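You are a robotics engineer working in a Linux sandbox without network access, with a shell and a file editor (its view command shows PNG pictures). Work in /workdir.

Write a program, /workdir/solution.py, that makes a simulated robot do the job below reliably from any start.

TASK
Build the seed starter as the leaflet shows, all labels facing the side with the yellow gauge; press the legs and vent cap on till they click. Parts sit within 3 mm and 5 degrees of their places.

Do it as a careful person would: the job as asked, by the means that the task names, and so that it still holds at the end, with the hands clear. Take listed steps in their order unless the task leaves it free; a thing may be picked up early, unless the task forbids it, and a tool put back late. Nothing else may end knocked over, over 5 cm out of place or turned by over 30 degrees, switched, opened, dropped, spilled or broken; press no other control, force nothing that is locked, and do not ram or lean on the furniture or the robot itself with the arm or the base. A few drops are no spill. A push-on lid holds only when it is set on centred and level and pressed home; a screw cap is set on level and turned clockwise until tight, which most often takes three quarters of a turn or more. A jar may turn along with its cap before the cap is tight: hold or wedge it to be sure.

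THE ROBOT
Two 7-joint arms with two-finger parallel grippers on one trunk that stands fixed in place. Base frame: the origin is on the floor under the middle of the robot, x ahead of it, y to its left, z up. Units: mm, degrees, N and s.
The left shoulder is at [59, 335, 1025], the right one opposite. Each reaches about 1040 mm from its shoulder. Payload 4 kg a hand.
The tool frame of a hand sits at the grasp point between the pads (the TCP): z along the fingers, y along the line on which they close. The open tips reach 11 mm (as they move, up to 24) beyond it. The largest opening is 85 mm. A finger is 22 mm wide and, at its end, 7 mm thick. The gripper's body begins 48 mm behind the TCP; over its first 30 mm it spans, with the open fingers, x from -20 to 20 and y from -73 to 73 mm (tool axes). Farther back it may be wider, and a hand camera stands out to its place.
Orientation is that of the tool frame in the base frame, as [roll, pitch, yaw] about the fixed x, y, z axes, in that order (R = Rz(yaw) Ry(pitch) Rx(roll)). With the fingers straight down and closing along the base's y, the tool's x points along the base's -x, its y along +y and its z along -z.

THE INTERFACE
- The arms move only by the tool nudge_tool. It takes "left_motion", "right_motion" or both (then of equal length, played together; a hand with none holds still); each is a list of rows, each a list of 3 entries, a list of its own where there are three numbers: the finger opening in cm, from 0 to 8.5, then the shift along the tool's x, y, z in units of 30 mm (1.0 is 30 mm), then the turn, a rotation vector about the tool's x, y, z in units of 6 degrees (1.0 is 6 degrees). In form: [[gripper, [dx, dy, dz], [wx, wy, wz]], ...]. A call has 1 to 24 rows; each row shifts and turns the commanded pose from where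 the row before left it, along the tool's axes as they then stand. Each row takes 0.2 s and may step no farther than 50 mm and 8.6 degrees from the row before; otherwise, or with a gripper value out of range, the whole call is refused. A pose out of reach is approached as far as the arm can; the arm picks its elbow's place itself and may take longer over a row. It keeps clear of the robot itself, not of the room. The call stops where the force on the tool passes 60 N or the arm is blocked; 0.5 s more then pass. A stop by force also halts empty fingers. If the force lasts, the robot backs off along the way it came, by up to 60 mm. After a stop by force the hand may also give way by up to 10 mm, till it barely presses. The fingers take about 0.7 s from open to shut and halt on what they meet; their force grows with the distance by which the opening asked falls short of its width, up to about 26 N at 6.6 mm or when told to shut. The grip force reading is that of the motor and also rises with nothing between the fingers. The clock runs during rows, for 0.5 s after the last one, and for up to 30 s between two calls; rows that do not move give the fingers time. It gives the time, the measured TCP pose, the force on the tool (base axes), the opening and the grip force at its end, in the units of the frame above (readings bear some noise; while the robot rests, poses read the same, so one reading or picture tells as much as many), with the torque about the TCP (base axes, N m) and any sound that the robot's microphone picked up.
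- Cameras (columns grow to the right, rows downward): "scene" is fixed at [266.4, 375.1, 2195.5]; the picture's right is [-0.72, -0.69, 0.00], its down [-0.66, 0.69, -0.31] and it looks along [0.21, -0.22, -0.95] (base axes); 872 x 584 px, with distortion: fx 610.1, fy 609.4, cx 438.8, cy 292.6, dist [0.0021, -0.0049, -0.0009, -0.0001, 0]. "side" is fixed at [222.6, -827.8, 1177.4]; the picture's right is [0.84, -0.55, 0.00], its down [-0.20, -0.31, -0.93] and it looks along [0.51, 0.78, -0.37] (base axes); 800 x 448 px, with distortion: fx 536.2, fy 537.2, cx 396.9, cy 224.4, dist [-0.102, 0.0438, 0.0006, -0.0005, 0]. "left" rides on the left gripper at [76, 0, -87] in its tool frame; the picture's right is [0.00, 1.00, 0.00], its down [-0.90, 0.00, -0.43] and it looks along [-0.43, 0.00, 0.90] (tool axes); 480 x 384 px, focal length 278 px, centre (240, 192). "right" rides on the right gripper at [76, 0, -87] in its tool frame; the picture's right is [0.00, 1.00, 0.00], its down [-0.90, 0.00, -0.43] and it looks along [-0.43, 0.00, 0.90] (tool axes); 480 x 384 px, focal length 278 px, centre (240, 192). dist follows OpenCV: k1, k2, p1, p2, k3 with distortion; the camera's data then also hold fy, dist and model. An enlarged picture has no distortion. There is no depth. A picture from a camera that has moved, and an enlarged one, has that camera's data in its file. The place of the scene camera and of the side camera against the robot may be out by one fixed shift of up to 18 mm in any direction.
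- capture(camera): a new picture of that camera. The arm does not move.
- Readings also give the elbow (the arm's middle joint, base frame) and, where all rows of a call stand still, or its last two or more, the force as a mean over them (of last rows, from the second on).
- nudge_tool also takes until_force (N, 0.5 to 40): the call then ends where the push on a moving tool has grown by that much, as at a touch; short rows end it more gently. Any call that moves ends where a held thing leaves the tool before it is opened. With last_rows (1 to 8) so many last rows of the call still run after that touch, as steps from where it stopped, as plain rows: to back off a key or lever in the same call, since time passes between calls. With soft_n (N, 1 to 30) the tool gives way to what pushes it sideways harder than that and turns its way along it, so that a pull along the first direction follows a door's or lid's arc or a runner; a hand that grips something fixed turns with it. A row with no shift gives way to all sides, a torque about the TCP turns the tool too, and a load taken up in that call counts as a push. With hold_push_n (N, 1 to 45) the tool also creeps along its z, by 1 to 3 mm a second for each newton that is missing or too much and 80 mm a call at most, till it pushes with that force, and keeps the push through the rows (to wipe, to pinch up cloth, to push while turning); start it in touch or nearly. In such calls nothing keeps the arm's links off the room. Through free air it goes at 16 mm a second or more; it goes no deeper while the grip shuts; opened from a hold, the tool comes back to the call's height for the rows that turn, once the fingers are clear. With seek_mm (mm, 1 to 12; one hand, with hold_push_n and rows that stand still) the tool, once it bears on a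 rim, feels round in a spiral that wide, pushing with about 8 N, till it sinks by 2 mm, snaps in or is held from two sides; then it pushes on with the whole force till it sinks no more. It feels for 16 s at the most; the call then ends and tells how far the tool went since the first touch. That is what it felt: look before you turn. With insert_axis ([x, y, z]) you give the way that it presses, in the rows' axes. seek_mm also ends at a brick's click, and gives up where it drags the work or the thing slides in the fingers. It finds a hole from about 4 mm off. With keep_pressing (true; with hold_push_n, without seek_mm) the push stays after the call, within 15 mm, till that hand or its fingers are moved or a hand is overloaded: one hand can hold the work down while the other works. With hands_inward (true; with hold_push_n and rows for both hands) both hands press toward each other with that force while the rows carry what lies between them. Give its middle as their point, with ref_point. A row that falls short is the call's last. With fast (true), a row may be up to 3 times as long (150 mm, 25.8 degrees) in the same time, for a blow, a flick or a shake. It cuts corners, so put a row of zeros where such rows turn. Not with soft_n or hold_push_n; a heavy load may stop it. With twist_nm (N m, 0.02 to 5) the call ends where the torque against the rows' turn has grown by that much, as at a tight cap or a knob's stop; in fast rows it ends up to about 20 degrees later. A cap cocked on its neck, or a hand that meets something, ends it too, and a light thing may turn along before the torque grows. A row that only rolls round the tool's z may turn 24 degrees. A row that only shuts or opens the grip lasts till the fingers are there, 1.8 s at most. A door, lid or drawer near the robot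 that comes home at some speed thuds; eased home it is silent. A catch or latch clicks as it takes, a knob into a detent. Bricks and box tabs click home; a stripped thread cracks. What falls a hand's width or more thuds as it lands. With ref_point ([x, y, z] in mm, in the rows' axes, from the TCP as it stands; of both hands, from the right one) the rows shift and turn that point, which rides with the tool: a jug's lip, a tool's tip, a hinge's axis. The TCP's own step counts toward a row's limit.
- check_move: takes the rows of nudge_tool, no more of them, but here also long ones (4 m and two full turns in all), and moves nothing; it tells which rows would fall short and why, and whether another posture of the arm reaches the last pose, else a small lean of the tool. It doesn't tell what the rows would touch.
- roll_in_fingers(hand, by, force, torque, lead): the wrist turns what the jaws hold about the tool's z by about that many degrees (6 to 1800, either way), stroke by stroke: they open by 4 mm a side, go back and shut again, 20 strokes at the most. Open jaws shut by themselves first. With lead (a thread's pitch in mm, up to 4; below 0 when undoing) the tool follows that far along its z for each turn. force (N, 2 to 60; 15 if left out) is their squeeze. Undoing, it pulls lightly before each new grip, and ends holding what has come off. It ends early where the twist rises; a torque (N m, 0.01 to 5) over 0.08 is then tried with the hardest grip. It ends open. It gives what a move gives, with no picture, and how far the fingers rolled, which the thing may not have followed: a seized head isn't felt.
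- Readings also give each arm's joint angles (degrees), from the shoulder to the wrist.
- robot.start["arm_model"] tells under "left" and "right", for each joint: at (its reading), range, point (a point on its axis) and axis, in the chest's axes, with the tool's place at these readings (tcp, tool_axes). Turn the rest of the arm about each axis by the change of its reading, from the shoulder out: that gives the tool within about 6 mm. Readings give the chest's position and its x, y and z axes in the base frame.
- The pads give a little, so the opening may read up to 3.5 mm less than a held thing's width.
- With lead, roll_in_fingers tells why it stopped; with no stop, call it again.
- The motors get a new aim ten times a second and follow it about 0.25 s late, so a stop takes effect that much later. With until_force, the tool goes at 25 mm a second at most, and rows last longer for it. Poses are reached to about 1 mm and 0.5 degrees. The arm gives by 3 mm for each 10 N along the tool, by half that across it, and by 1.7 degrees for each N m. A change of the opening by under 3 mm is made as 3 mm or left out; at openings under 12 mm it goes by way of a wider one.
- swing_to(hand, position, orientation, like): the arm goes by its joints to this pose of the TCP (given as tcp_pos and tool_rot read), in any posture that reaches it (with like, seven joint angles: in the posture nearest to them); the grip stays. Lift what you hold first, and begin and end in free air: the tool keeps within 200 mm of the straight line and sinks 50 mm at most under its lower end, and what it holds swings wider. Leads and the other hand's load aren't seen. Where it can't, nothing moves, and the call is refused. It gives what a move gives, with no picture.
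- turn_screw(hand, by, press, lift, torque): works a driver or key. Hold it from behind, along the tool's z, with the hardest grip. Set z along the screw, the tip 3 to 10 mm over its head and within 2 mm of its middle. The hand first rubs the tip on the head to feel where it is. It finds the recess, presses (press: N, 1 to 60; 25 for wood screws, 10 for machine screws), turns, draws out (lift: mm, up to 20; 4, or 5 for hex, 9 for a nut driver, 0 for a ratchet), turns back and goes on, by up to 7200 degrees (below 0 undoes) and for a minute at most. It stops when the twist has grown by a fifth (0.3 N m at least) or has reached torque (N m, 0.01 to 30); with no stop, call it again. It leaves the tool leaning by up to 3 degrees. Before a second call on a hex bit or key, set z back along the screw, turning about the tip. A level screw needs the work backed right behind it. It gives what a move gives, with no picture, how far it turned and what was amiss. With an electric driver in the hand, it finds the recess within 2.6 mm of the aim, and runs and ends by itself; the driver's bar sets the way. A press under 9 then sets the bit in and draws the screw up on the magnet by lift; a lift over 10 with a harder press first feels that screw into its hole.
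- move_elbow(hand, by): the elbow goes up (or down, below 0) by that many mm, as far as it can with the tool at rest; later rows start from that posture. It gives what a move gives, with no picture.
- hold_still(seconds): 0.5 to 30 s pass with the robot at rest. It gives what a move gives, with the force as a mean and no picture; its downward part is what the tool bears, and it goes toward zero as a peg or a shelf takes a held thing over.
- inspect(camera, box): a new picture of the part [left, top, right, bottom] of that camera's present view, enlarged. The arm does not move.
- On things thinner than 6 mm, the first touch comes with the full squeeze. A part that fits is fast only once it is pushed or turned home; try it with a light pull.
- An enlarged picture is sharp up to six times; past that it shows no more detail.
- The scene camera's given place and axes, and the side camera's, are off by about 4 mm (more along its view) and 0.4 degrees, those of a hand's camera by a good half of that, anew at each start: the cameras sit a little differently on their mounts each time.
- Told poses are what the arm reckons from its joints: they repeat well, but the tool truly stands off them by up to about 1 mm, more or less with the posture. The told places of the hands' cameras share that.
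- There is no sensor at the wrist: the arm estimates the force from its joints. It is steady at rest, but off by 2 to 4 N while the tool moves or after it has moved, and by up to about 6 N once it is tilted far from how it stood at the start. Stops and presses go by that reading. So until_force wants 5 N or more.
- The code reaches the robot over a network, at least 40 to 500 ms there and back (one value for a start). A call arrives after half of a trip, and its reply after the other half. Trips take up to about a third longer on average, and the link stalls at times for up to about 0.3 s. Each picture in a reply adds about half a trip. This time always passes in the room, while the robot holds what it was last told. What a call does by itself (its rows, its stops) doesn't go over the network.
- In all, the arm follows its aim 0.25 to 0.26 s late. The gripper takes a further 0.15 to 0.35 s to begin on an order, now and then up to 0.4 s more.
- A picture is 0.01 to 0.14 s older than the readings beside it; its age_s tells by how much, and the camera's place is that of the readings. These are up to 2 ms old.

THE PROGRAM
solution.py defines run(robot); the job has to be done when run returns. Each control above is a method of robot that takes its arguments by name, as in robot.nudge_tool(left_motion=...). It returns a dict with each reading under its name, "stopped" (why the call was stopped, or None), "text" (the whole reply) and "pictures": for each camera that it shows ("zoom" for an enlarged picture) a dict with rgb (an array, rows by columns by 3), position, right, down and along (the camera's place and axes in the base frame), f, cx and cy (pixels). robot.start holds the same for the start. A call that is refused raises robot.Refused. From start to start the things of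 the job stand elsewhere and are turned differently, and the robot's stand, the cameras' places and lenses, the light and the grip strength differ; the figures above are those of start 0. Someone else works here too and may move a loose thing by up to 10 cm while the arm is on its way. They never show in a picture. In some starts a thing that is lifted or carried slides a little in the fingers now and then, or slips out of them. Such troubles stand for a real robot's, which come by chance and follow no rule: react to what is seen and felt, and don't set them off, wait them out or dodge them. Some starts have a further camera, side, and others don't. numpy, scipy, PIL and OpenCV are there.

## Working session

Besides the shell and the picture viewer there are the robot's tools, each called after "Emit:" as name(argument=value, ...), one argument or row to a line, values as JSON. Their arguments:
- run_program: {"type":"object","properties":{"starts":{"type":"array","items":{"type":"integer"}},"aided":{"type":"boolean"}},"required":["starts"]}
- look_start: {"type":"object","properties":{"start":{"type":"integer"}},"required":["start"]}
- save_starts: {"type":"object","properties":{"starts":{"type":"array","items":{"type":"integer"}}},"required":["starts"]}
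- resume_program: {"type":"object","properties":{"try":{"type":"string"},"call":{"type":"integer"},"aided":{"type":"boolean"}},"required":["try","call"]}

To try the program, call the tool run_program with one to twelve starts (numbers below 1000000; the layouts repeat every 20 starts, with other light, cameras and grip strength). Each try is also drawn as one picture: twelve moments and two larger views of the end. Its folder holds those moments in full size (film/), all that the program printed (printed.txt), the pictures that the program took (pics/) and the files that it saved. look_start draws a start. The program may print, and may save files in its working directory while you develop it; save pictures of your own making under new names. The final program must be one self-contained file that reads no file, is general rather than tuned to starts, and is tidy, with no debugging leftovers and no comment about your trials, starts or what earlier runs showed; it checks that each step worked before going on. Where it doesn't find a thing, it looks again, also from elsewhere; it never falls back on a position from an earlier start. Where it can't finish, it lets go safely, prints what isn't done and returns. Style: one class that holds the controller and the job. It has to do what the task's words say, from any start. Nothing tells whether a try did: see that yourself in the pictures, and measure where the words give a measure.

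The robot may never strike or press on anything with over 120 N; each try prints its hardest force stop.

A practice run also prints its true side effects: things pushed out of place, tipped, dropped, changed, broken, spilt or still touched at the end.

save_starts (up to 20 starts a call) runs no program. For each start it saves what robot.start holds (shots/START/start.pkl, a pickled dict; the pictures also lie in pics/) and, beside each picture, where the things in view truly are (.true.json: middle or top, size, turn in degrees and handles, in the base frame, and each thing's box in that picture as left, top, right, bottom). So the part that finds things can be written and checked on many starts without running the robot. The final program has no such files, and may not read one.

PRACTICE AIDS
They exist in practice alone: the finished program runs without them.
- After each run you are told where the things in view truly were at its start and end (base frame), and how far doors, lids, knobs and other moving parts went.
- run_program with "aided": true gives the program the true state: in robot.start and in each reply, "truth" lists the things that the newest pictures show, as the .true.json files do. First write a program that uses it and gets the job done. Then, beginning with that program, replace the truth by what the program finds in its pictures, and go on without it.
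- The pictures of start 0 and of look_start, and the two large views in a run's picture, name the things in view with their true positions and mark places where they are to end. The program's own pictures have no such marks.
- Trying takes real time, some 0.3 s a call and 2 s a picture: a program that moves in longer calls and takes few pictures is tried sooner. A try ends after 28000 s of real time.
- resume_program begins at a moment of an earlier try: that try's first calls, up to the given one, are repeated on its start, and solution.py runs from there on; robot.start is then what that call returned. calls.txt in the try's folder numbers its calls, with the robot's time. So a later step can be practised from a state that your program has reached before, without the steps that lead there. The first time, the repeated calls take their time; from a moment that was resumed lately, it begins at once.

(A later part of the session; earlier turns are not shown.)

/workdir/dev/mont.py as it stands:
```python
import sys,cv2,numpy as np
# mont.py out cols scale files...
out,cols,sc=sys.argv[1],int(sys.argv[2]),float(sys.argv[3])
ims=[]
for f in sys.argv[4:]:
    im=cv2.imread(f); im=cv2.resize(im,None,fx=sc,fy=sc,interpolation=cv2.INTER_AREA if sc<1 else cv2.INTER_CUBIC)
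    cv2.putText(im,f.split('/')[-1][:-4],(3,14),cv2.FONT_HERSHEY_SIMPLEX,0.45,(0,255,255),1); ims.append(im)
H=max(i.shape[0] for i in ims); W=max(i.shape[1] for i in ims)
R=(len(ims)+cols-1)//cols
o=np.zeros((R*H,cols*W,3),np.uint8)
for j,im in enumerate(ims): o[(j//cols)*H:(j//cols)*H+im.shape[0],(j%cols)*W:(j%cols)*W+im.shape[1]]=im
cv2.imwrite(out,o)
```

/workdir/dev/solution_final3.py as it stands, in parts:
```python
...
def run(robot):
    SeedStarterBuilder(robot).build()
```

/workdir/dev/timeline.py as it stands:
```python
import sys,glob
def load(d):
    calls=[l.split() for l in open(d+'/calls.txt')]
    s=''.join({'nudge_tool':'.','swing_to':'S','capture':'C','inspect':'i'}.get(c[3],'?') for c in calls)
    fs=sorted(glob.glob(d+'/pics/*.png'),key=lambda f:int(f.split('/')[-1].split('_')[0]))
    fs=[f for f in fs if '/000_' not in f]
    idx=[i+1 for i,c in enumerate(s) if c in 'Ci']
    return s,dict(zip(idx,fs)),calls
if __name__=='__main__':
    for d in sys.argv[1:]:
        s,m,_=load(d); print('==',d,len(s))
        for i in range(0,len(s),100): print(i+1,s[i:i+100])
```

Emit:
run_program(
  starts=[92,93,94,95,96,97,98,99,100,101,102,103],
)

```text
start 92: the program ran to its end; ended at 988 s after 542 calls; force stops 0; side effects: none; picture: runs/044_start92/film.png
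truly, at the start (base frame, mm): pot deck middle [862.0, -175.0, 760.0], turned -86.0 degrees; sown pot middle [556.0, 519.0, 770.0], turned 129.0 degrees; sown pot middle [555.0, 432.0, 770.0], turned -82.0 degrees; sown pot middle [562.0, 300.0, 770.0], turned -28.0 degrees; sown pot middle [642.0, 532.0, 770.0], turned -110.0 degrees; sown pot middle [644.0, 443.0, 770.0], turned -55.0 degrees; sown pot middle [658.0, 352.0, 770.0], turned -84.0 degrees; red pot label middle [642.0, -169.0, 786.0], turned -98.0 degrees; yellow pot label middle [657.0, -56.0, 786.0], turned -98.0 degrees; blue pot label middle [647.0, -132.0, 786.0], turned -98.0 degrees; red pot label middle [652.0, -94.0, 786.0], turned -98.0 degrees; yellow pot label middle [636.0, -207.0, 786.0], turned -98.0 degrees; blue pot label middle [631.0, -245.0, 786.0], turned -98.0 degrees; humidity dome middle [784.0, 476.0, 794.0], turned -91.0 degrees; deck leg middle [733.0, -388.0, 748.0], turned -19.0 degrees; deck leg middle [542.0, -61.0, 748.0], turned -40.0 degrees
truly, at the end (base frame, mm): pot deck middle [717.0, 121.0, 791.0], turned -90.0 degrees; sown pot middle [680.0, 121.0, 774.0], turned 90.0 degrees; sown pot middle [681.0, 181.0, 774.0], turned 90.0 degrees; sown pot middle [752.0, 120.0, 774.0], turned 90.0 degrees; sown pot middle [680.0, 62.0, 774.0], turned 90.0 degrees; sown pot middle [752.0, 60.0, 774.0], turned -90.0 degrees; sown pot middle [753.0, 181.0, 774.0], turned -90.0 degrees; red pot label middle [681.0, 180.0, 812.0], turned -90.0 degrees; yellow pot label middle [752.0, 119.0, 812.0], turned -90.0 degrees; blue pot label middle [752.0, 61.0, 812.0], turned -90.0 degrees; red pot label middle [753.0, 181.0, 812.0], turned -90.0 degrees; yellow pot label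 middle [680.0, 121.0, 812.0], turned -90.0 degrees; blue pot label middle [681.0, 62.0, 812.0], turned -90.0 degrees; humidity dome middle [717.0, 121.0, 845.0], turned -90.0 degrees; deck leg middle [667.0, 223.0, 769.0], turned -1.0 degrees; deck leg middle [767.0, 223.0, 769.0], turned 1.0 degrees

start 93: the program ran to its end; ended at 1113 s after 569 calls; force stops 0; side effects: none; picture: runs/044_start93/film.png
truly, at the start (base frame, mm): pot deck middle [872.0, -327.0, 760.0], turned -41.0 degrees; sown pot middle [632.0, 467.0, 770.0], turned 4.0 degrees; sown pot middle [547.0, 368.0, 770.0], turned -91.0 degrees; sown pot middle [646.0, 281.0, 770.0], turned 19.0 degrees; sown pot middle [772.0, 293.0, 770.0], turned -167.0 degrees; sown pot middle [561.0, 558.0, 770.0], turned 42.0 degrees; sown pot middle [563.0, 149.0, 770.0], turned -63.0 degrees; red pot label middle [644.0, -274.0, 786.0], turned -89.0 degrees; yellow pot label middle [642.0, -160.0, 786.0], turned -89.0 degrees; blue pot label middle [643.0, -236.0, 786.0], turned -89.0 degrees; red pot label middle [643.0, -198.0, 786.0], turned -89.0 degrees; yellow pot label middle [645.0, -312.0, 786.0], turned -89.0 degrees; blue pot label middle [646.0, -350.0, 786.0], turned -89.0 degrees; humidity dome middle [837.0, 462.0, 794.0], turned 91.0 degrees; deck leg middle [544.0, -90.0, 748.0], turned 118.0 degrees; deck leg middle [544.0, 59.0, 748.0], turned -159.0 degrees
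truly, at the end (base frame, mm): pot deck middle [714.0, 71.0, 791.0], turned 90.0 degrees; sown pot middle [678.0, 71.0, 774.0], turned -90.0 degrees; sown pot middle [678.0, 131.0, 774.0], turned -90.0 degrees; sown pot middle [750.0, 131.0, 774.0], turned 90.0 degrees; sown pot middle [749.0, 11.0, 774.0], turned -90.0 degrees; sown pot middle [678.0, 11.0, 774.0], turned -90.0 degrees; sown pot middle [750.0, 71.0, 774.0], turned -90.0 degrees; red pot label middle [678.0, 130.0, 812.0], turned -90.0 degrees; yellow pot label middle [749.0, 70.0, 812.0], turned -90.0 degrees; blue pot label middle [750.0, 11.0, 812.0], turned -90.0 degrees; red pot label middle [750.0, 130.0, 812.0], turned -90.0 degrees; yellow pot label middle [678.0, 71.0, 812.0], turned -90.0 degrees; blue pot label middle [678.0, 11.0, 812.0], turned -90.0 degrees; humidity dome middle [716.0, 70.0, 845.0], turned 90.0 degrees; deck leg middle [764.0, -31.0, 769.0], turned -1.0 degrees; deck leg middle [664.0, -32.0, 769.0], turned 34.0 degrees

start 94: the program ran to its end; ended at 1200 s after 616 calls; force stops 0; side effects: none; picture: runs/044_start94/film.png
truly, at the start (base frame, mm): pot deck middle [773.0, -480.0, 760.0], turned -77.0 degrees; sown pot middle [580.0, 378.0, 770.0], turned 83.0 degrees; sown pot middle [497.0, 33.0, 770.0], turned 42.0 degrees; sown pot middle [520.0, 132.0, 770.0], turned -179.0 degrees; sown pot middle [598.0, 126.0, 770.0], turned -162.0 degrees; sown pot middle [559.0, 218.0, 770.0], turned -110.0 degrees; sown pot middle [833.0, 66.0, 770.0], turned -125.0 degrees; red pot label middle [603.0, -438.0, 786.0], turned -93.0 degrees; yellow pot label middle [610.0, -324.0, 786.0], turned -93.0 degrees; blue pot label middle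 [605.0, -400.0, 786.0], turned -93.0 degrees; red pot label middle [608.0, -362.0, 786.0], turned -93.0 degrees; yellow pot label middle [601.0, -476.0, 786.0], turned -93.0 degrees; blue pot label middle [599.0, -513.0, 786.0], turned -93.0 degrees; humidity dome middle [779.0, 275.0, 794.0], turned -53.0 degrees; deck leg middle [813.0, -63.0, 748.0], turned -160.0 degrees; deck leg middle [500.0, -236.0, 748.0], turned 4.0 degrees
truly, at the end (base frame, mm): pot deck middle [666.0, -82.0, 791.0], turned 90.0 degrees; sown pot middle [629.0, -142.0, 774.0], turned -90.0 degrees; sown pot middle [701.0, -82.0, 774.0], turned 90.0 degrees; sown pot middle [701.0, -142.0, 774.0], turned -90.0 degrees; sown pot middle [701.0, -22.0, 774.0], turned -90.0 degrees; sown pot middle [629.0, -22.0, 774.0], turned -90.0 degrees; sown pot middle [629.0, -82.0, 774.0], turned -90.0 degrees; red pot label middle [629.0, -21.0, 812.0], turned -91.0 degrees; yellow pot label middle [701.0, -82.0, 812.0], turned -90.0 degrees; blue pot label middle [701.0, -142.0, 812.0], turned -89.0 degrees; red pot label middle [701.0, -23.0, 812.0], turned -88.0 degrees; yellow pot label middle [629.0, -82.0, 812.0], turned -90.0 degrees; blue pot label middle [629.0, -142.0, 812.0], turned -90.0 degrees; humidity dome middle [667.0, -81.0, 845.0], turned -90.0 degrees; deck leg middle [616.0, -184.0, 769.0], turned 14.0 degrees; deck leg middle [716.0, -184.0, 769.0], turned -2.0 degrees

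start 95: the program ran to its end; ended at 3154 s after 1418 calls; force stops 0; side effects: none; picture: runs/044_start95/film.png
truly, at the start (base frame, mm): pot deck middle [817.0, -300.0, 759.0], turned 48.0 degrees; sown pot middle [706.0, 455.0, 770.0], turned -96.0 degrees; sown pot middle [557.0, 134.0, 770.0], turned -91.0 degrees; sown pot middle [563.0, 385.0, 770.0], turned -94.0 degrees; sown pot middle [675.0, 549.0, 770.0], turned -38.0 degrees; sown pot middle [686.0, 343.0, 770.0], turned 141.0 degrees; sown pot middle [635.0, 261.0, 770.0], turned -19.0 degrees; red pot label middle [646.0, -261.0, 786.0], turned -90.0 degrees; yellow pot label middle [646.0, -147.0, 786.0], turned -90.0 degrees; blue pot label middle [646.0, -223.0, 786.0], turned -90.0 degrees; red pot label middle [646.0, -185.0, 786.0], turned -90.0 degrees; yellow pot label middle [646.0, -299.0, 786.0], turned -90.0 degrees; blue pot label middle [646.0, -337.0, 786.0], turned -90.0 degrees; humidity dome middle [862.0, 374.0, 794.0], turned -83.0 degrees; deck leg middle [547.0, 23.0, 748.0], turned 61.0 degrees; deck leg middle [899.0, -73.0, 748.0], turned -43.0 degrees
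truly, at the end (base frame, mm): pot deck middle [716.0, 69.0, 791.0], turned 90.0 degrees; sown pot middle [680.0, 69.0, 774.0], turned 90.0 degrees; sown pot middle [752.0, 69.0, 774.0], turned -90.0 degrees; sown pot middle [680.0, 129.0, 774.0], turned -90.0 degrees; sown pot middle [681.0, 9.0, 774.0], turned -90.0 degrees; sown pot middle [752.0, 9.0, 774.0], turned 90.0 degrees; sown pot middle [753.0, 130.0, 774.0], turned -90.0 degrees; red pot label middle [605.0, -112.0, 755.0], turned -90.0 degrees; yellow pot label middle [752.0, 69.0, 812.0], turned -90.0 degrees; blue pot label middle [753.0, 9.0, 812.0], turned -90.0 degrees; red pot label middle [753.0, 130.0, 812.0], turned -90.0 degrees; yellow pot label middle [645.0, -299.0, 786.0], turned -90.0 degrees; blue pot label middle [646.0, -337.0, 786.0], turned -90.0 degrees; humidity dome middle [862.0, 374.0, 794.0], turned -83.0 degrees; deck leg middle [765.0, -32.0, 769.0], turned -1.0 degrees; deck leg middle [665.0, -32.0, 769.0], turned 76.0 degrees
Failed in finding a red label that can be taken. Not in place: red label, yellow label, blue label, dome, cap.

start 96: the program ran to its end; ended at 2543 s after 1287 calls; force stops 2, the hardest at 76 N; side effects: none; picture: runs/044_start96/film.png
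truly, at the start (base frame, mm): pot deck middle [826.0, -341.0, 760.0], turned -81.0 degrees; sown pot middle [657.0, 401.0, 770.0], turned 17.0 degrees; sown pot middle [575.0, 344.0, 770.0], turned 169.0 degrees; sown pot middle [565.0, 257.0, 770.0], turned 136.0 degrees; sown pot middle [642.0, 507.0, 770.0], turned -13.0 degrees; sown pot middle [552.0, 442.0, 770.0], turned -30.0 degrees; sown pot middle [661.0, 280.0, 770.0], turned 106.0 degrees; red pot label middle [650.0, -231.0, 786.0], turned -96.0 degrees; yellow pot label middle [662.0, -118.0, 786.0], turned -96.0 degrees; blue pot label middle [654.0, -193.0, 786.0], turned -96.0 degrees; red pot label middle [658.0, -155.0, 786.0], turned -96.0 degrees; yellow pot label middle [646.0, -269.0, 786.0], turned -96.0 degrees; blue pot label middle [642.0, -307.0, 786.0], turned -96.0 degrees; humidity dome middle [803.0, 419.0, 794.0], turned -90.0 degrees; deck leg middle [554.0, -65.0, 748.0], turned 15.0 degrees; deck leg middle [546.0, -1.0, 748.0], turned 89.0 degrees
truly, at the end (base frame, mm): pot deck middle [716.0, 67.0, 795.0], turned -90.0 degrees; sown pot middle [680.0, 127.0, 774.0], turned -90.0 degrees; sown pot middle [751.0, 7.0, 774.0], turned 90.0 degrees; sown pot middle [751.0, 67.0, 774.0], turned 90.0 degrees; sown pot middle [680.0, 7.0, 774.0], turned -91.0 degrees; sown pot middle [680.0, 67.0, 774.0], turned -91.0 degrees; sown pot middle [752.0, 127.0, 774.0], turned 90.0 degrees; red pot label middle [680.0, 127.0, 812.0], turned -90.0 degrees; yellow pot label middle [751.0, 67.0, 812.0], turned -90.0 degrees; blue pot label middle [751.0, 7.0, 812.0], turned -90.0 degrees; red pot label middle [751.0, 128.0, 812.0], turned -90.0 degrees; yellow pot label middle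 [679.0, 68.0, 812.0], turned -91.0 degrees; blue pot label middle [680.0, 7.0, 812.0], turned -90.0 degrees; humidity dome middle [703.0, 339.0, 795.0], turned 179.0 degrees; deck leg middle [766.0, 170.0, 769.0], turned -1.0 degrees; deck leg middle [766.0, -34.0, 769.0], turned -1.0 degrees
Failed in finding a cap that can be taken. Not in place: cap.

start 97: the program ran to its end; ended at 1035 s after 551 calls; force stops 0; side effects: none; picture: runs/044_start97/film.png
truly, at the start (base frame, mm): pot deck middle [616.0, -300.0, 760.0], turned -78.0 degrees; sown pot middle [525.0, 521.0, 770.0], turned 95.0 degrees; sown pot middle [419.0, 299.0, 770.0], turned -150.0 degrees; sown pot middle [351.0, 107.0, 770.0], turned 101.0 degrees; sown pot middle [577.0, 239.0, 770.0], turned -80.0 degrees; sown pot middle [409.0, 215.0, 770.0], turned -149.0 degrees; sown pot middle [715.0, 62.0, 770.0], turned 92.0 degrees; red pot label middle [458.0, -321.0, 786.0], turned -84.0 degrees; yellow pot label middle [445.0, -208.0, 786.0], turned -84.0 degrees; blue pot label middle [454.0, -284.0, 786.0], turned -84.0 degrees; red pot label middle [449.0, -246.0, 786.0], turned -84.0 degrees; yellow pot label middle [462.0, -359.0, 786.0], turned -84.0 degrees; blue pot label middle [466.0, -397.0, 786.0], turned -84.0 degrees; humidity dome middle [698.0, 428.0, 794.0], turned -173.0 degrees; deck leg middle [366.0, -427.0, 748.0], turned -131.0 degrees; deck leg middle [665.0, -61.0, 748.0], turned 60.0 degrees
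truly, at the end (base frame, mm): pot deck middle [516.0, 19.0, 791.0], turned 90.0 degrees; sown pot middle [480.0, -40.0, 774.0], turned -90.0 degrees; sown pot middle [480.0, 20.0, 774.0], turned 90.0 degrees; sown pot middle [552.0, -40.0, 774.0], turned 90.0 degrees; sown pot middle [552.0, 80.0, 774.0], turned -90.0 degrees; sown pot middle [480.0, 80.0, 774.0], turned -90.0 degrees; sown pot middle [552.0, 19.0, 774.0], turned 90.0 degrees; red pot label middle [480.0, 80.0, 812.0], turned -90.0 degrees; yellow pot label middle [551.0, 19.0, 812.0], turned -90.0 degrees; blue pot label middle [552.0, -41.0, 812.0], turned -90.0 degrees; red pot label middle [552.0, 79.0, 812.0], turned -90.0 degrees; yellow pot label middle [480.0, 19.0, 812.0], turned -89.0 degrees; blue pot label middle [480.0, -40.0, 812.0], turned -90.0 degrees; humidity dome middle [517.0, 19.0, 845.0], turned 90.0 degrees; deck leg middle [466.0, 122.0, 769.0], turned 0.0 degrees; deck leg middle [566.0, 122.0, 769.0], turned 102.0 degrees

start 98: the program ran to its end; ended at 1186 s after 605 calls; force stops 0; side effects: none; picture: runs/044_start98/film.png
truly, at the start (base frame, mm): pot deck middle [664.0, -333.0, 760.0], turned -102.0 degrees; sown pot middle [403.0, 539.0, 770.0], turned -72.0 degrees; sown pot middle [404.0, 406.0, 770.0], turned -92.0 degrees; sown pot middle [740.0, 151.0, 770.0], turned -32.0 degrees; sown pot middle [490.0, 487.0, 770.0], turned 104.0 degrees; sown pot middle [506.0, 310.0, 770.0], turned 178.0 degrees; sown pot middle [714.0, 67.0, 770.0], turned 86.0 degrees; red pot label middle [507.0, -314.0, 786.0], turned -87.0 degrees; yellow pot label middle [501.0, -200.0, 786.0], turned -87.0 degrees; blue pot label middle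 [505.0, -276.0, 786.0], turned -87.0 degrees; red pot label middle [503.0, -238.0, 786.0], turned -87.0 degrees; yellow pot label middle [509.0, -352.0, 786.0], turned -87.0 degrees; blue pot label middle [511.0, -390.0, 786.0], turned -87.0 degrees; humidity dome middle [768.0, 357.0, 794.0], turned -87.0 degrees; deck leg middle [442.0, -249.0, 748.0], turned 5.0 degrees; deck leg middle [373.0, -277.0, 748.0], turned 76.0 degrees
truly, at the end (base frame, mm): pot deck middle [565.0, 68.0, 791.0], turned -90.0 degrees; sown pot middle [529.0, 8.0, 774.0], turned 90.0 degrees; sown pot middle [530.0, 128.0, 774.0], turned 90.0 degrees; sown pot middle [601.0, 68.0, 774.0], turned -90.0 degrees; sown pot middle [529.0, 67.0, 774.0], turned -90.0 degrees; sown pot middle [601.0, 7.0, 774.0], turned 90.0 degrees; sown pot middle [602.0, 128.0, 774.0], turned 90.0 degrees; red pot label middle [530.0, 127.0, 812.0], turned -90.0 degrees; yellow pot label middle [601.0, 69.0, 812.0], turned -90.0 degrees; blue pot label middle [601.0, 8.0, 812.0], turned -90.0 degrees; red pot label middle [601.0, 128.0, 812.0], turned -90.0 degrees; yellow pot label middle [529.0, 67.0, 812.0], turned -91.0 degrees; blue pot label middle [529.0, 9.0, 812.0], turned -89.0 degrees; humidity dome middle [567.0, 69.0, 845.0], turned -90.0 degrees; deck leg middle [516.0, -33.0, 769.0], turned 1.0 degrees; deck leg middle [516.0, 171.0, 769.0], turned 95.0 degrees

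start 99: the program ran to its end; ended at 2042 s after 1114 calls; force stops 0; side effects: none; picture: runs/044_start99/film.png
truly, at the start (base frame, mm): pot deck middle [816.0, -246.0, 760.0], turned -97.0 degrees; sown pot middle [624.0, 444.0, 770.0], turned -126.0 degrees; sown pot middle [544.0, 569.0, 770.0], turned -120.0 degrees; sown pot middle [557.0, -25.0, 770.0], turned -157.0 degrees; sown pot middle [669.0, 321.0, 770.0], turned -53.0 degrees; sown pot middle [550.0, 254.0, 770.0], turned 77.0 degrees; sown pot middle [717.0, 587.0, 770.0], turned 13.0 degrees; red pot label middle [672.0, -239.0, 786.0], turned -93.0 degrees; yellow pot label middle [677.0, -125.0, 786.0], turned -93.0 degrees; blue pot label middle [674.0, -201.0, 786.0], turned -93.0 degrees; red pot label middle [676.0, -163.0, 786.0], turned -93.0 degrees; yellow pot label middle [671.0, -277.0, 786.0], turned -93.0 degrees; blue pot label middle [669.0, -315.0, 786.0], turned -93.0 degrees; humidity dome middle [812.0, 371.0, 794.0], turned 88.0 degrees; deck leg middle [742.0, -447.0, 748.0], turned 169.0 degrees; deck leg middle [554.0, -97.0, 748.0], turned -139.0 degrees
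truly, at the end (base frame, mm): pot deck middle [717.0, 70.0, 791.0], turned -90.0 degrees; sown pot middle [681.0, 130.0, 774.0], turned -90.0 degrees; sown pot middle [681.0, 70.0, 774.0], turned 90.0 degrees; sown pot middle [753.0, 70.0, 774.0], turned 90.0 degrees; sown pot middle [753.0, 130.0, 774.0], turned -90.0 degrees; sown pot middle [754.0, 10.0, 774.0], turned 90.0 degrees; sown pot middle [681.0, 10.0, 774.0], turned -90.0 degrees; red pot label middle [753.0, 130.0, 812.0], turned -90.0 degrees; yellow pot label middle [753.0, 70.0, 812.0], turned -90.0 degrees; blue pot label middle [755.0, 11.0, 812.0], turned -90.0 degrees; red pot label middle [755.0, 42.0, 806.0], turned 154.0 degrees; yellow pot label middle [668.0, -278.0, 786.0], turned -92.0 degrees; blue pot label middle [667.0, -316.0, 786.0], turned -92.0 degrees; humidity dome middle [812.0, 371.0, 794.0], turned 88.0 degrees; deck leg middle [767.0, -33.0, 769.0], turned -29.0 degrees; deck leg middle [667.0, 171.0, 769.0], turned 177.0 degrees
Failed in finding a red label that can be taken. Not in place: red label, yellow label, blue label, dome, cap.

start 100: the program ran to its end; ended at 1099 s after 562 calls; force stops 0; side effects: none; picture: runs/044_start100/film.png
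truly, at the start (base frame, mm): pot deck middle [852.0, -336.0, 758.0], turned -76.0 degrees; sown pot middle [555.0, 393.0, 770.0], turned -117.0 degrees; sown pot middle [623.0, 282.0, 770.0], turned -137.0 degrees; sown pot middle [557.0, 174.0, 770.0], turned 71.0 degrees; sown pot middle [609.0, 546.0, 770.0], turned 13.0 degrees; sown pot middle [882.0, 163.0, 770.0], turned -60.0 degrees; sown pot middle [553.0, 16.0, 770.0], turned -151.0 degrees; red pot label middle [635.0, -314.0, 786.0], turned -94.0 degrees; yellow pot label middle [644.0, -200.0, 786.0], turned -94.0 degrees; blue pot label middle [638.0, -276.0, 786.0], turned -94.0 degrees; red pot label middle [641.0, -238.0, 786.0], turned -94.0 degrees; yellow pot label middle [633.0, -352.0, 786.0], turned -94.0 degrees; blue pot label middle [630.0, -390.0, 786.0], turned -94.0 degrees; humidity dome middle [911.0, 409.0, 794.0], turned 16.0 degrees; deck leg middle [694.0, -224.0, 748.0], turned 94.0 degrees; deck leg middle [557.0, -69.0, 748.0], turned 34.0 degrees
truly, at the end (base frame, mm): pot deck middle [717.0, 21.0, 791.0], turned -90.0 degrees; sown pot middle [680.0, 21.0, 774.0], turned 90.0 degrees; sown pot middle [680.0, 81.0, 774.0], turned -90.0 degrees; sown pot middle [752.0, -39.0, 774.0], turned 90.0 degrees; sown pot middle [680.0, -39.0, 774.0], turned -90.0 degrees; sown pot middle [752.0, 21.0, 774.0], turned -90.0 degrees; sown pot middle [752.0, 81.0, 774.0], turned -90.0 degrees; red pot label middle [680.0, 81.0, 812.0], turned -90.0 degrees; yellow pot label middle [752.0, 21.0, 812.0], turned -90.0 degrees; blue pot label middle [752.0, -39.0, 812.0], turned -90.0 degrees; red pot label middle [752.0, 81.0, 812.0], turned -90.0 degrees; yellow pot label middle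 [680.0, 21.0, 812.0], turned -90.0 degrees; blue pot label middle [680.0, -39.0, 812.0], turned -90.0 degrees; humidity dome middle [718.0, 20.0, 845.0], turned -90.0 degrees; deck leg middle [766.0, 122.0, 769.0], turned 0.0 degrees; deck leg middle [766.0, -82.0, 769.0], turned 1.0 degrees

start 101: the program ran to its end; ended at 1140 s after 519 calls; force stops 0; side effects: none; picture: runs/044_start101/film.png
truly, at the start (base frame, mm): pot deck middle [735.0, -441.0, 760.0], turned 91.0 degrees; sown pot middle [475.0, 158.0, 770.0], turned 88.0 degrees; sown pot middle [582.0, 444.0, 770.0], turned 90.0 degrees; sown pot middle [569.0, 204.0, 770.0], turned -1.0 degrees; sown pot middle [462.0, 319.0, 770.0], turned -11.0 degrees; sown pot middle [543.0, 315.0, 770.0], turned -102.0 degrees; sown pot middle [775.0, 68.0, 770.0], turned 97.0 degrees; red pot label middle [571.0, -405.0, 786.0], turned -96.0 degrees; yellow pot label middle [583.0, -291.0, 786.0], turned -96.0 degrees; blue pot label middle [575.0, -367.0, 786.0], turned -96.0 degrees; red pot label middle [579.0, -329.0, 786.0], turned -96.0 degrees; yellow pot label middle [567.0, -443.0, 786.0], turned -96.0 degrees; blue pot label middle [564.0, -480.0, 786.0], turned -96.0 degrees; humidity dome middle [801.0, 295.0, 794.0], turned -151.0 degrees; deck leg middle [490.0, -461.0, 748.0], turned -79.0 degrees; deck leg middle [528.0, -230.0, 748.0], turned -22.0 degrees
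truly, at the end (base frame, mm): pot deck middle [616.0, -30.0, 791.0], turned -90.0 degrees; sown pot middle [652.0, -90.0, 774.0], turned 90.0 degrees; sown pot middle [580.0, -90.0, 774.0], turned -90.0 degrees; sown pot middle [652.0, -30.0, 774.0], turned -90.0 degrees; sown pot middle [580.0, -30.0, 774.0], turned -90.0 degrees; sown pot middle [580.0, 30.0, 774.0], turned -90.0 degrees; sown pot middle [651.0, 30.0, 774.0], turned 90.0 degrees; red pot label middle [581.0, 30.0, 812.0], turned -90.0 degrees; yellow pot label middle [653.0, -31.0, 812.0], turned -90.0 degrees; blue pot label middle [652.0, -90.0, 812.0], turned -90.0 degrees; red pot label middle [651.0, 30.0, 812.0], turned -90.0 degrees; yellow pot label middle [581.0, -30.0, 812.0], turned -90.0 degrees; blue pot label middle [581.0, -90.0, 812.0], turned -90.0 degrees; humidity dome middle [616.0, -31.0, 845.0], turned -90.0 degrees; deck leg middle [566.0, 71.0, 769.0], turned 1.0 degrees; deck leg middle [666.0, -133.0, 769.0], turned -2.0 degrees

start 102: the program ran to its end; ended at 970 s after 511 calls; force stops 0; side effects: none; picture: runs/044_start102/film.png
truly, at the start (base frame, mm): pot deck middle [581.0, -190.0, 760.0], turned -88.0 degrees; sown pot middle [337.0, 255.0, 770.0], turned -81.0 degrees; sown pot middle [682.0, 314.0, 770.0], turned 70.0 degrees; sown pot middle [433.0, 470.0, 770.0], turned -47.0 degrees; sown pot middle [482.0, 615.0, 770.0], turned 106.0 degrees; sown pot middle [351.0, 483.0, 770.0], turned -80.0 degrees; sown pot middle [457.0, 345.0, 770.0], turned 72.0 degrees; red pot label middle [444.0, -186.0, 786.0], turned -94.0 degrees; yellow pot label middle [453.0, -72.0, 786.0], turned -94.0 degrees; blue pot label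 middle [447.0, -148.0, 786.0], turned -94.0 degrees; red pot label middle [450.0, -110.0, 786.0], turned -94.0 degrees; yellow pot label middle [442.0, -223.0, 786.0], turned -94.0 degrees; blue pot label middle [439.0, -261.0, 786.0], turned -94.0 degrees; humidity dome middle [669.0, 500.0, 794.0], turned -153.0 degrees; deck leg middle [321.0, -183.0, 748.0], turned 65.0 degrees; deck leg middle [308.0, 81.0, 748.0], turned -107.0 degrees
truly, at the end (base frame, mm): pot deck middle [516.0, 120.0, 791.0], turned -90.0 degrees; sown pot middle [552.0, 61.0, 774.0], turned -90.0 degrees; sown pot middle [552.0, 180.0, 774.0], turned -90.0 degrees; sown pot middle [479.0, 180.0, 774.0], turned -90.0 degrees; sown pot middle [480.0, 60.0, 774.0], turned -90.0 degrees; sown pot middle [480.0, 120.0, 774.0], turned 90.0 degrees; sown pot middle [552.0, 120.0, 774.0], turned -90.0 degrees; red pot label middle [478.0, 181.0, 812.0], turned -90.0 degrees; yellow pot label middle [552.0, 120.0, 812.0], turned -90.0 degrees; blue pot label middle [552.0, 60.0, 812.0], turned -90.0 degrees; red pot label middle [552.0, 179.0, 812.0], turned -90.0 degrees; yellow pot label middle [479.0, 120.0, 812.0], turned -91.0 degrees; blue pot label middle [480.0, 60.0, 812.0], turned -90.0 degrees; humidity dome middle [517.0, 120.0, 845.0], turned -90.0 degrees; deck leg middle [466.0, 18.0, 769.0], turned 31.0 degrees; deck leg middle [566.0, 222.0, 769.0], turned 15.0 degrees

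start 103: the program ran to its end; ended at 1361 s after 654 calls; force stops 0; side effects: none; picture: runs/044_start103/film.png
truly, at the start (base frame, mm): pot deck middle [759.0, -267.0, 760.0], turned 79.0 degrees; sown pot middle [576.0, 563.0, 770.0], turned -131.0 degrees; sown pot middle [520.0, 278.0, 770.0], turned 39.0 degrees; sown pot middle [861.0, 199.0, 770.0], turned 106.0 degrees; sown pot middle [673.0, 280.0, 770.0], turned -126.0 degrees; sown pot middle [682.0, 384.0, 770.0], turned -70.0 degrees; sown pot middle [512.0, 365.0, 770.0], turned 67.0 degrees; red pot label middle [596.0, -261.0, 786.0], turned -90.0 degrees; yellow pot label middle [596.0, -147.0, 786.0], turned -90.0 degrees; blue pot label middle [596.0, -223.0, 786.0], turned -90.0 degrees; red pot label middle [596.0, -185.0, 786.0], turned -90.0 degrees; yellow pot label middle [596.0, -299.0, 786.0], turned -90.0 degrees; blue pot label middle [596.0, -337.0, 786.0], turned -90.0 degrees; humidity dome middle [871.0, 411.0, 794.0], turned -106.0 degrees; deck leg middle [681.0, -428.0, 748.0], turned -177.0 degrees; deck leg middle [504.0, 28.0, 748.0], turned -108.0 degrees
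truly, at the end (base frame, mm): pot deck middle [666.0, 69.0, 791.0], turned 89.0 degrees; sown pot middle [630.0, 69.0, 774.0], turned 90.0 degrees; sown pot middle [701.0, 69.0, 774.0], turned -90.0 degrees; sown pot middle [630.0, 9.0, 774.0], turned 90.0 degrees; sown pot middle [702.0, 129.0, 774.0], turned 89.0 degrees; sown pot middle [701.0, 9.0, 774.0], turned -90.0 degrees; sown pot middle [630.0, 129.0, 774.0], turned -91.0 degrees; red pot label middle [630.0, 129.0, 812.0], turned -91.0 degrees; yellow pot label middle [701.0, 68.0, 812.0], turned -90.0 degrees; blue pot label middle [701.0, 8.0, 812.0], turned -91.0 degrees; red pot label middle [702.0, 129.0, 812.0], turned -90.0 degrees; yellow pot label middle [630.0, 70.0, 812.0], turned -90.0 degrees; blue pot label middle [630.0, 9.0, 812.0], turned -90.0 degrees; humidity dome middle [667.0, 68.0, 845.0], turned -91.0 degrees; deck leg middle [616.0, -33.0, 769.0], turned -118.0 degrees; deck leg middle [716.0, 171.0, 769.0], turned -39.0 degrees
```

```bash
cd /workdir; python dev/timeline.py runs/044_start95 runs/044_start96 runs/044_start99
```

```text
== runs/044_start95 1418
1 .S.SC...C.C.C..C..C.S...C.C.C..C.C.SiCiiii...i.S...i.........i.......S...ii...........i.i.........i.
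101 ......S..ii.............i.S...i.......i.....S..i........i........S..ii...........i..i.......i......S
201 ...i.......i........S.ii............i..i..........i.i.i.i.S............i.i.i.i.S..........Ci.......i
301 .S...i.......ii.......i.i.......ii.......i.i.......ii......i..i.......iC.......i.i..........ii......
401 .i.i.........ii........i.i.......ii......i.i.......ii......i..i.......ii.....i.i...........i.i.i..i.
501 SCiiii..i.i.i.i.i.i.i.i.i.i..i..i.i.i.i.i...i.S..i.S...i.i..i.i.i..i.SCiiii...i.i.i.i.i..i.i.i.i.i..
601 i.i.i.i..S...i.i..i..i..S...i.i.i.S...i.i...i.i..i.i.SCiiii...i.i.i.i.i.i.i.i.i.i..i.i.i.i.S...i.i..
701 i.i.S...i.i.i.i.i.i..S...i.i..i.SCiiii...i.i.i.i.i.i.i.i.i.i..i.i..i.i.S...i.i.i.i.S...i.i.i.i.i..i.
801 S..i.i..i..i.i..i.SCiiii...i..i.i.i..i.i.i.i..i.i..i.i.i.i..S...i.i.i.i.S..i.i.i.i.i.i.S..i.i...i.i.
901 i..i.SCiiii...i.i.i.i.i.i..i..i.i.i..i..i.i.i.S...i..i.i..i.S...i.i..i..i.i.i.S...i.i...i.i.i..i.SCi
1001 iii...i.i.i.i.i..i.i.i.i.i..i.i.i.i.S...i.i.i.i.S..i..i.i.i.i..i.S...i.i...i.i.i..i.SCiiii...i.i.i.i
1101 .i.i.S...i.i.i.i..i.i.i.i.S...i.i.i.i.i.S...i..i.S..i.i...i.i..i..i.SCiiii...i.i.i..i..i.i.i.S...i.i
1201 ..i..i.i.i.i..i.i..i..i.S...i.i.i.i.i.i.S..i.i...i.i..i..i.SCiiii...i.i.i.i.i.i.i.i.i.i..i.i.i.i.S..
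1301 i.i.i.i.S..i.i.i..i.i.i.S..i.i..i..SCiiii...i.i.i.i..i..i.i.i.i.i..i.i.i.i..S....i.i..i..i.S...i..i.
1401 i..i.i.i.S...i.i.S
== runs/044_start96 1286
1 .S.SC...C.C.C..C.C.S...C.C.C..C.C.SiCiiiiii...i.S...i........i........S.ii...........i.i.......i....
101 ....S..ii...........i.S....i........i........S.ii............i.S....i.......i.....S..i..........i...
201 .......S.ii...........i..i........CC........i.S...i.......ii.......i.i........ii......i...i.......i.
301 ....S...i............i.i.i.S.i.S.........ii.....i.S..i........ii.......i.i.........ii.......i..i....
401 .....ii.......i..i.......ii.....i.i.......ii.....i.i........ii......i.i.........ii.....i.S..i.......
501 .ii.......i..i.......ii.....i.S..C.......Ci..........i.i.......ii..........i.i........ii............
601 ......................i.i........ii...............................i..i........ii....................
701 ............i.i........ii................................i.i.........ii.............................
801 .....i.i........ii.....ii.....ii....ii....ii....ii.........i.i..i...i.....ii...........i.SCiiiiii...
901 i..i.i.S.i.i.i.i.i.i.i.i.i.i.S...i.i.i..i.S...i...i.i..i.i..i.i.i.i..i.S...i.i.i.i..i.SCiiiiii...i..
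1001 .i.i.S..i..i.i..i.i.i.i.i.i.i.S...i..i.i.i.S...i...i.i.i..i.i.i.i.i.i..i..i.i.i.i.SCiiiiii...i..i.i.
1101 S.i..i.i.i.i..i.i.i..i.i.S...i.i.i.i.S...i..i.i.i.i.i.i.i..i.i.i..i.i.i..i.i.i.i.SCiiiiii...i..i.i.S
1201 .i..i.i.i.i..i.i.i.i.i.S...i.i.i.i.S...i..i.i.i.i.i.S...i.i.i.i.S..i.i..i.S..i.i.i.i.S
== runs/044_start99 1114
1 .S.SC..C.C..C..C.C.S...C.C.C..C.C.SiCiiiiii..i.i..........i........S.ii............i.S...i..........
101 i........S..ii............S...i.S...i.........i........S.ii...........i.i........i.......i.......ii.
201 .........i..S...i........CC........i.S...i.......ii.......i..i........ii.....i.S..i........ii.....i.
301 S..i.......iC.......i..i.........ii.........i.i.........ii........i.i......i.i.i.S..i.S...i.......ii
401 .....i.i........ii....ii....ii....ii......ii.....i.S...i.......ii....ii....ii....ii....ii....ii.....
501 ..i........i.......ii....ii....ii....ii....ii....ii......i......i........ii....ii....ii....ii....ii.
601 ...ii......i......i.......ii.....ii....ii....ii....ii....ii.......i......i.......ii....ii....ii....i
701 i......ii....ii......i......i.......ii......ii.....ii....ii....ii....ii......i.......i.......ii....i
801 i....ii....ii.....ii....ii......i.......i.......ii....ii....ii.....ii.....ii......i........SCiiiiii.
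901 ..i..i.i.i.SCiiiiii..i..i.i.i.SCiiiiii...i..i..i.i.SCiiiiii...i.i..i.i..SCiiiiii...i..i.i.i.SCiiiiii
1001 ...i.i..i.i.SCiiiiii...i.i..i..i.SCiiiiii...i.i.i.i.SCiiiiii...i.i..i..i.SCiiiiii...i.i..i..i.SCiiii
1101 ii...i.i.i.i.S
```

View /workdir/runs/044_start96/film.png

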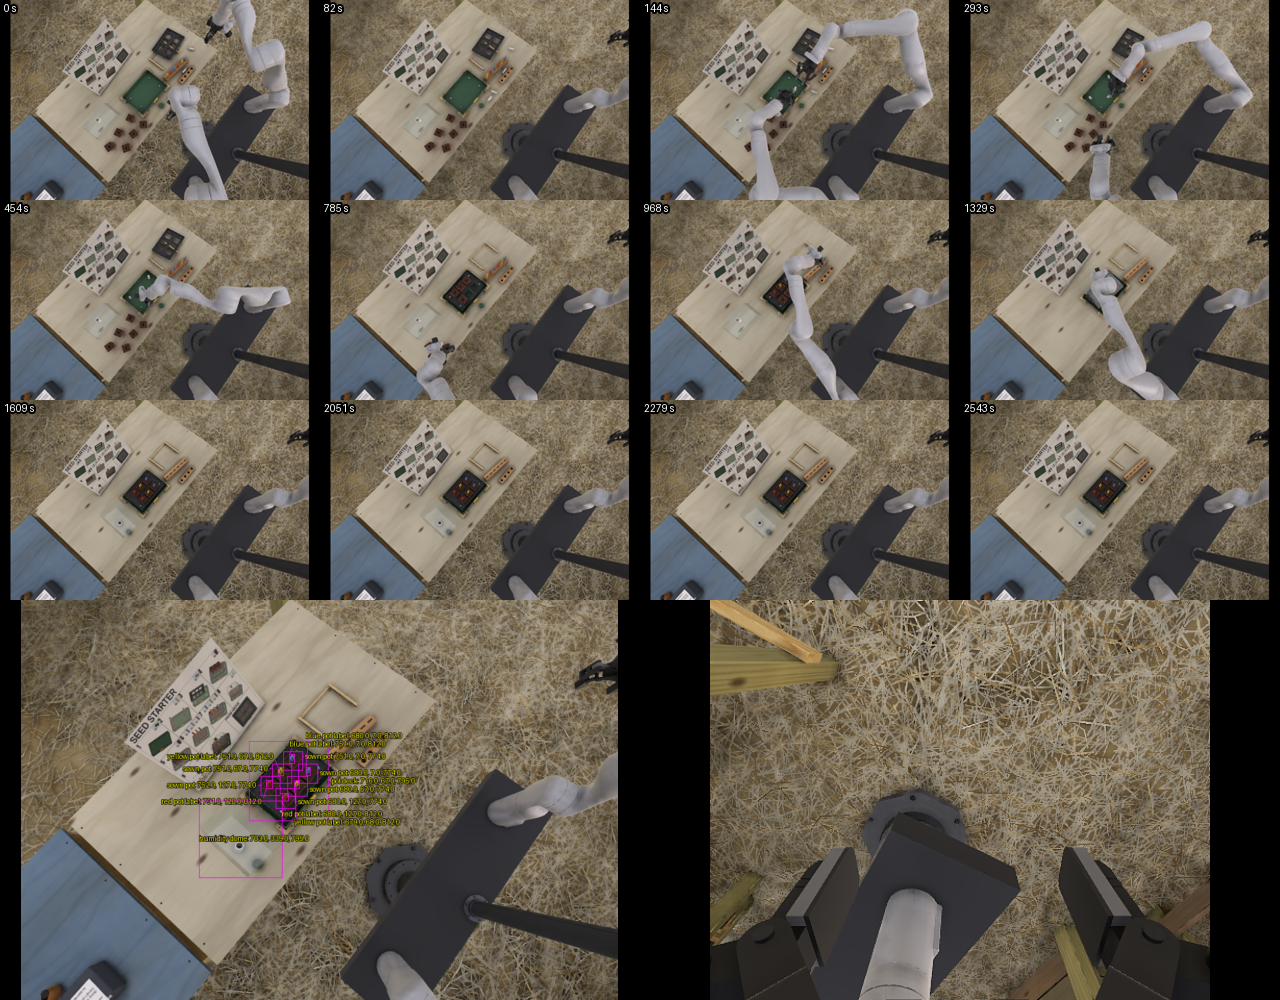

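```bash
cd /workdir && cat > dev/span.py <<'E'
import sys,subprocess
sys.path.insert(0,'/workdir/dev')
from timeline import load
d,a,b=sys.argv[1],int(sys.argv[2]),int(sys.argv[3]); cols=sys.argv[4] if len(sys.argv)>4 else '6'; sc=sys.argv[5] if len(sys.argv)>5 else '0.62'
st,m,_=load(d); ks=[k for k in m if a<=k<=b]
print(' '.join(f"{k}:{m[k].split('/')[-1][:-4]}" for k in ks))
subprocess.run(['python','/workdir/dev/mont.py','/tmp/span.png',cols,sc]+[m[k] for k in ks])
E
python dev/span.py runs/044_start96 530 890 7 0.55; sed -n '560,680p' runs/044_start96/calls.txt | awk '{printf "%s:%s%s ", $1,$2,($4=="nudge_tool"?"":$4); for(i=5;i<=NF;i++) printf "%s ",$i}'
```

```text
534:587_left 542:596_left 543:597_zoom 554:608_zoom 556:610_zoom 564:618_zoom 565:619_zoom 576:631_zoom 578:633_zoom 587:642_zoom 588:643_zoom 623:679_zoom 625:681_zoom 634:690_zoom 635:691_zoom 667:724_zoom 670:727_zoom 679:736_zoom 680:737_zoom 713:771_zoom 715:773_zoom 724:782_zoom 725:783_zoom 758:816_zoom 760:818_zoom 770:829_zoom 771:830_zoom 806:865_zoom 808:867_zoom 817:876_zoom 818:877_zoom 824:884_zoom 825:885_zoom 831:891_zoom 832:892_zoom 837:897_zoom 838:898_zoom 843:903_zoom 844:904_zoom 849:909_zoom 850:910_zoom 860:920_zoom 862:922_zoom 865:926_zoom 869:930_zoom 875:936_zoom 876:937_zoom 888:950_zoom
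560:1123.9 561:1125.7 562:1126.8 563:1130.0 564:1130.2inspect 565:1130.6inspect 566:1132.2 567:1137.7 568:1139.5 569:1140.6 570:1141.7 571:1142.8 572:1143.7 573:1145.0 574:1146.0 575:1147.5 576:1147.8inspect 577:1149.3 578:1149.5inspect 579:1150.8 580:1152.4 581:1154.7 582:1156.6 583:1157.9 584:1159.9 585:1160.8 586:1162.0 587:1162.1inspect 588:1162.5inspect 589:1164.6 590:1165.7 591:1171.2 592:1172.7 593:1173.8 594:1174.9 595:1176.0 596:1177.1 597:1178.2 598:1179.2 599:1180.3 600:1181.4 601:1182.5 602:1183.4 603:1186.0 604:1188.1 605:1189.0 606:1191.0 607:1192.9 608:1196.8 609:1197.9 610:1199.0 611:1200.0 612:1201.1 613:1202.2 614:1203.3 615:1204.4 616:1205.5 617:1206.6 618:1207.5 619:1208.4 620:1209.3 621:1210.9 622:1212.8 623:1213.1inspect 624:1214.2 625:1214.4inspect 626:1215.9 627:1217.4 628:1219.5 629:1221.3 630:1222.4 631:1224.4 632:1225.3 633:1226.2 634:1226.4inspect 635:1226.8inspect 636:1229.0 637:1230.1 638:1235.3 639:1236.5 640:1237.5 641:1238.6 642:1239.7 643:1240.8 644:1241.9 645:1243.0 646:1244.1 647:1245.2 648:1246.1 649:1247.8 650:1248.9 651:1249.8 652:1251.8 653:1254.5 654:1258.3 655:1259.4 656:1260.5 657:1261.6 658:1262.7 659:1263.8 660:1264.9 661:1266.0 662:1267.1 663:1268.2 664:1269.1 665:1270.7 666:1272.6 667:1272.9inspect 668:1275.2 669:1276.3 670:1276.5inspect 671:1277.6 672:1279.0 673:1281.3 674:1283.3 675:1285.2 676:1287.4 677:1288.3 678:1289.2 679:1289.4inspect 680:1290.3inspect 
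```

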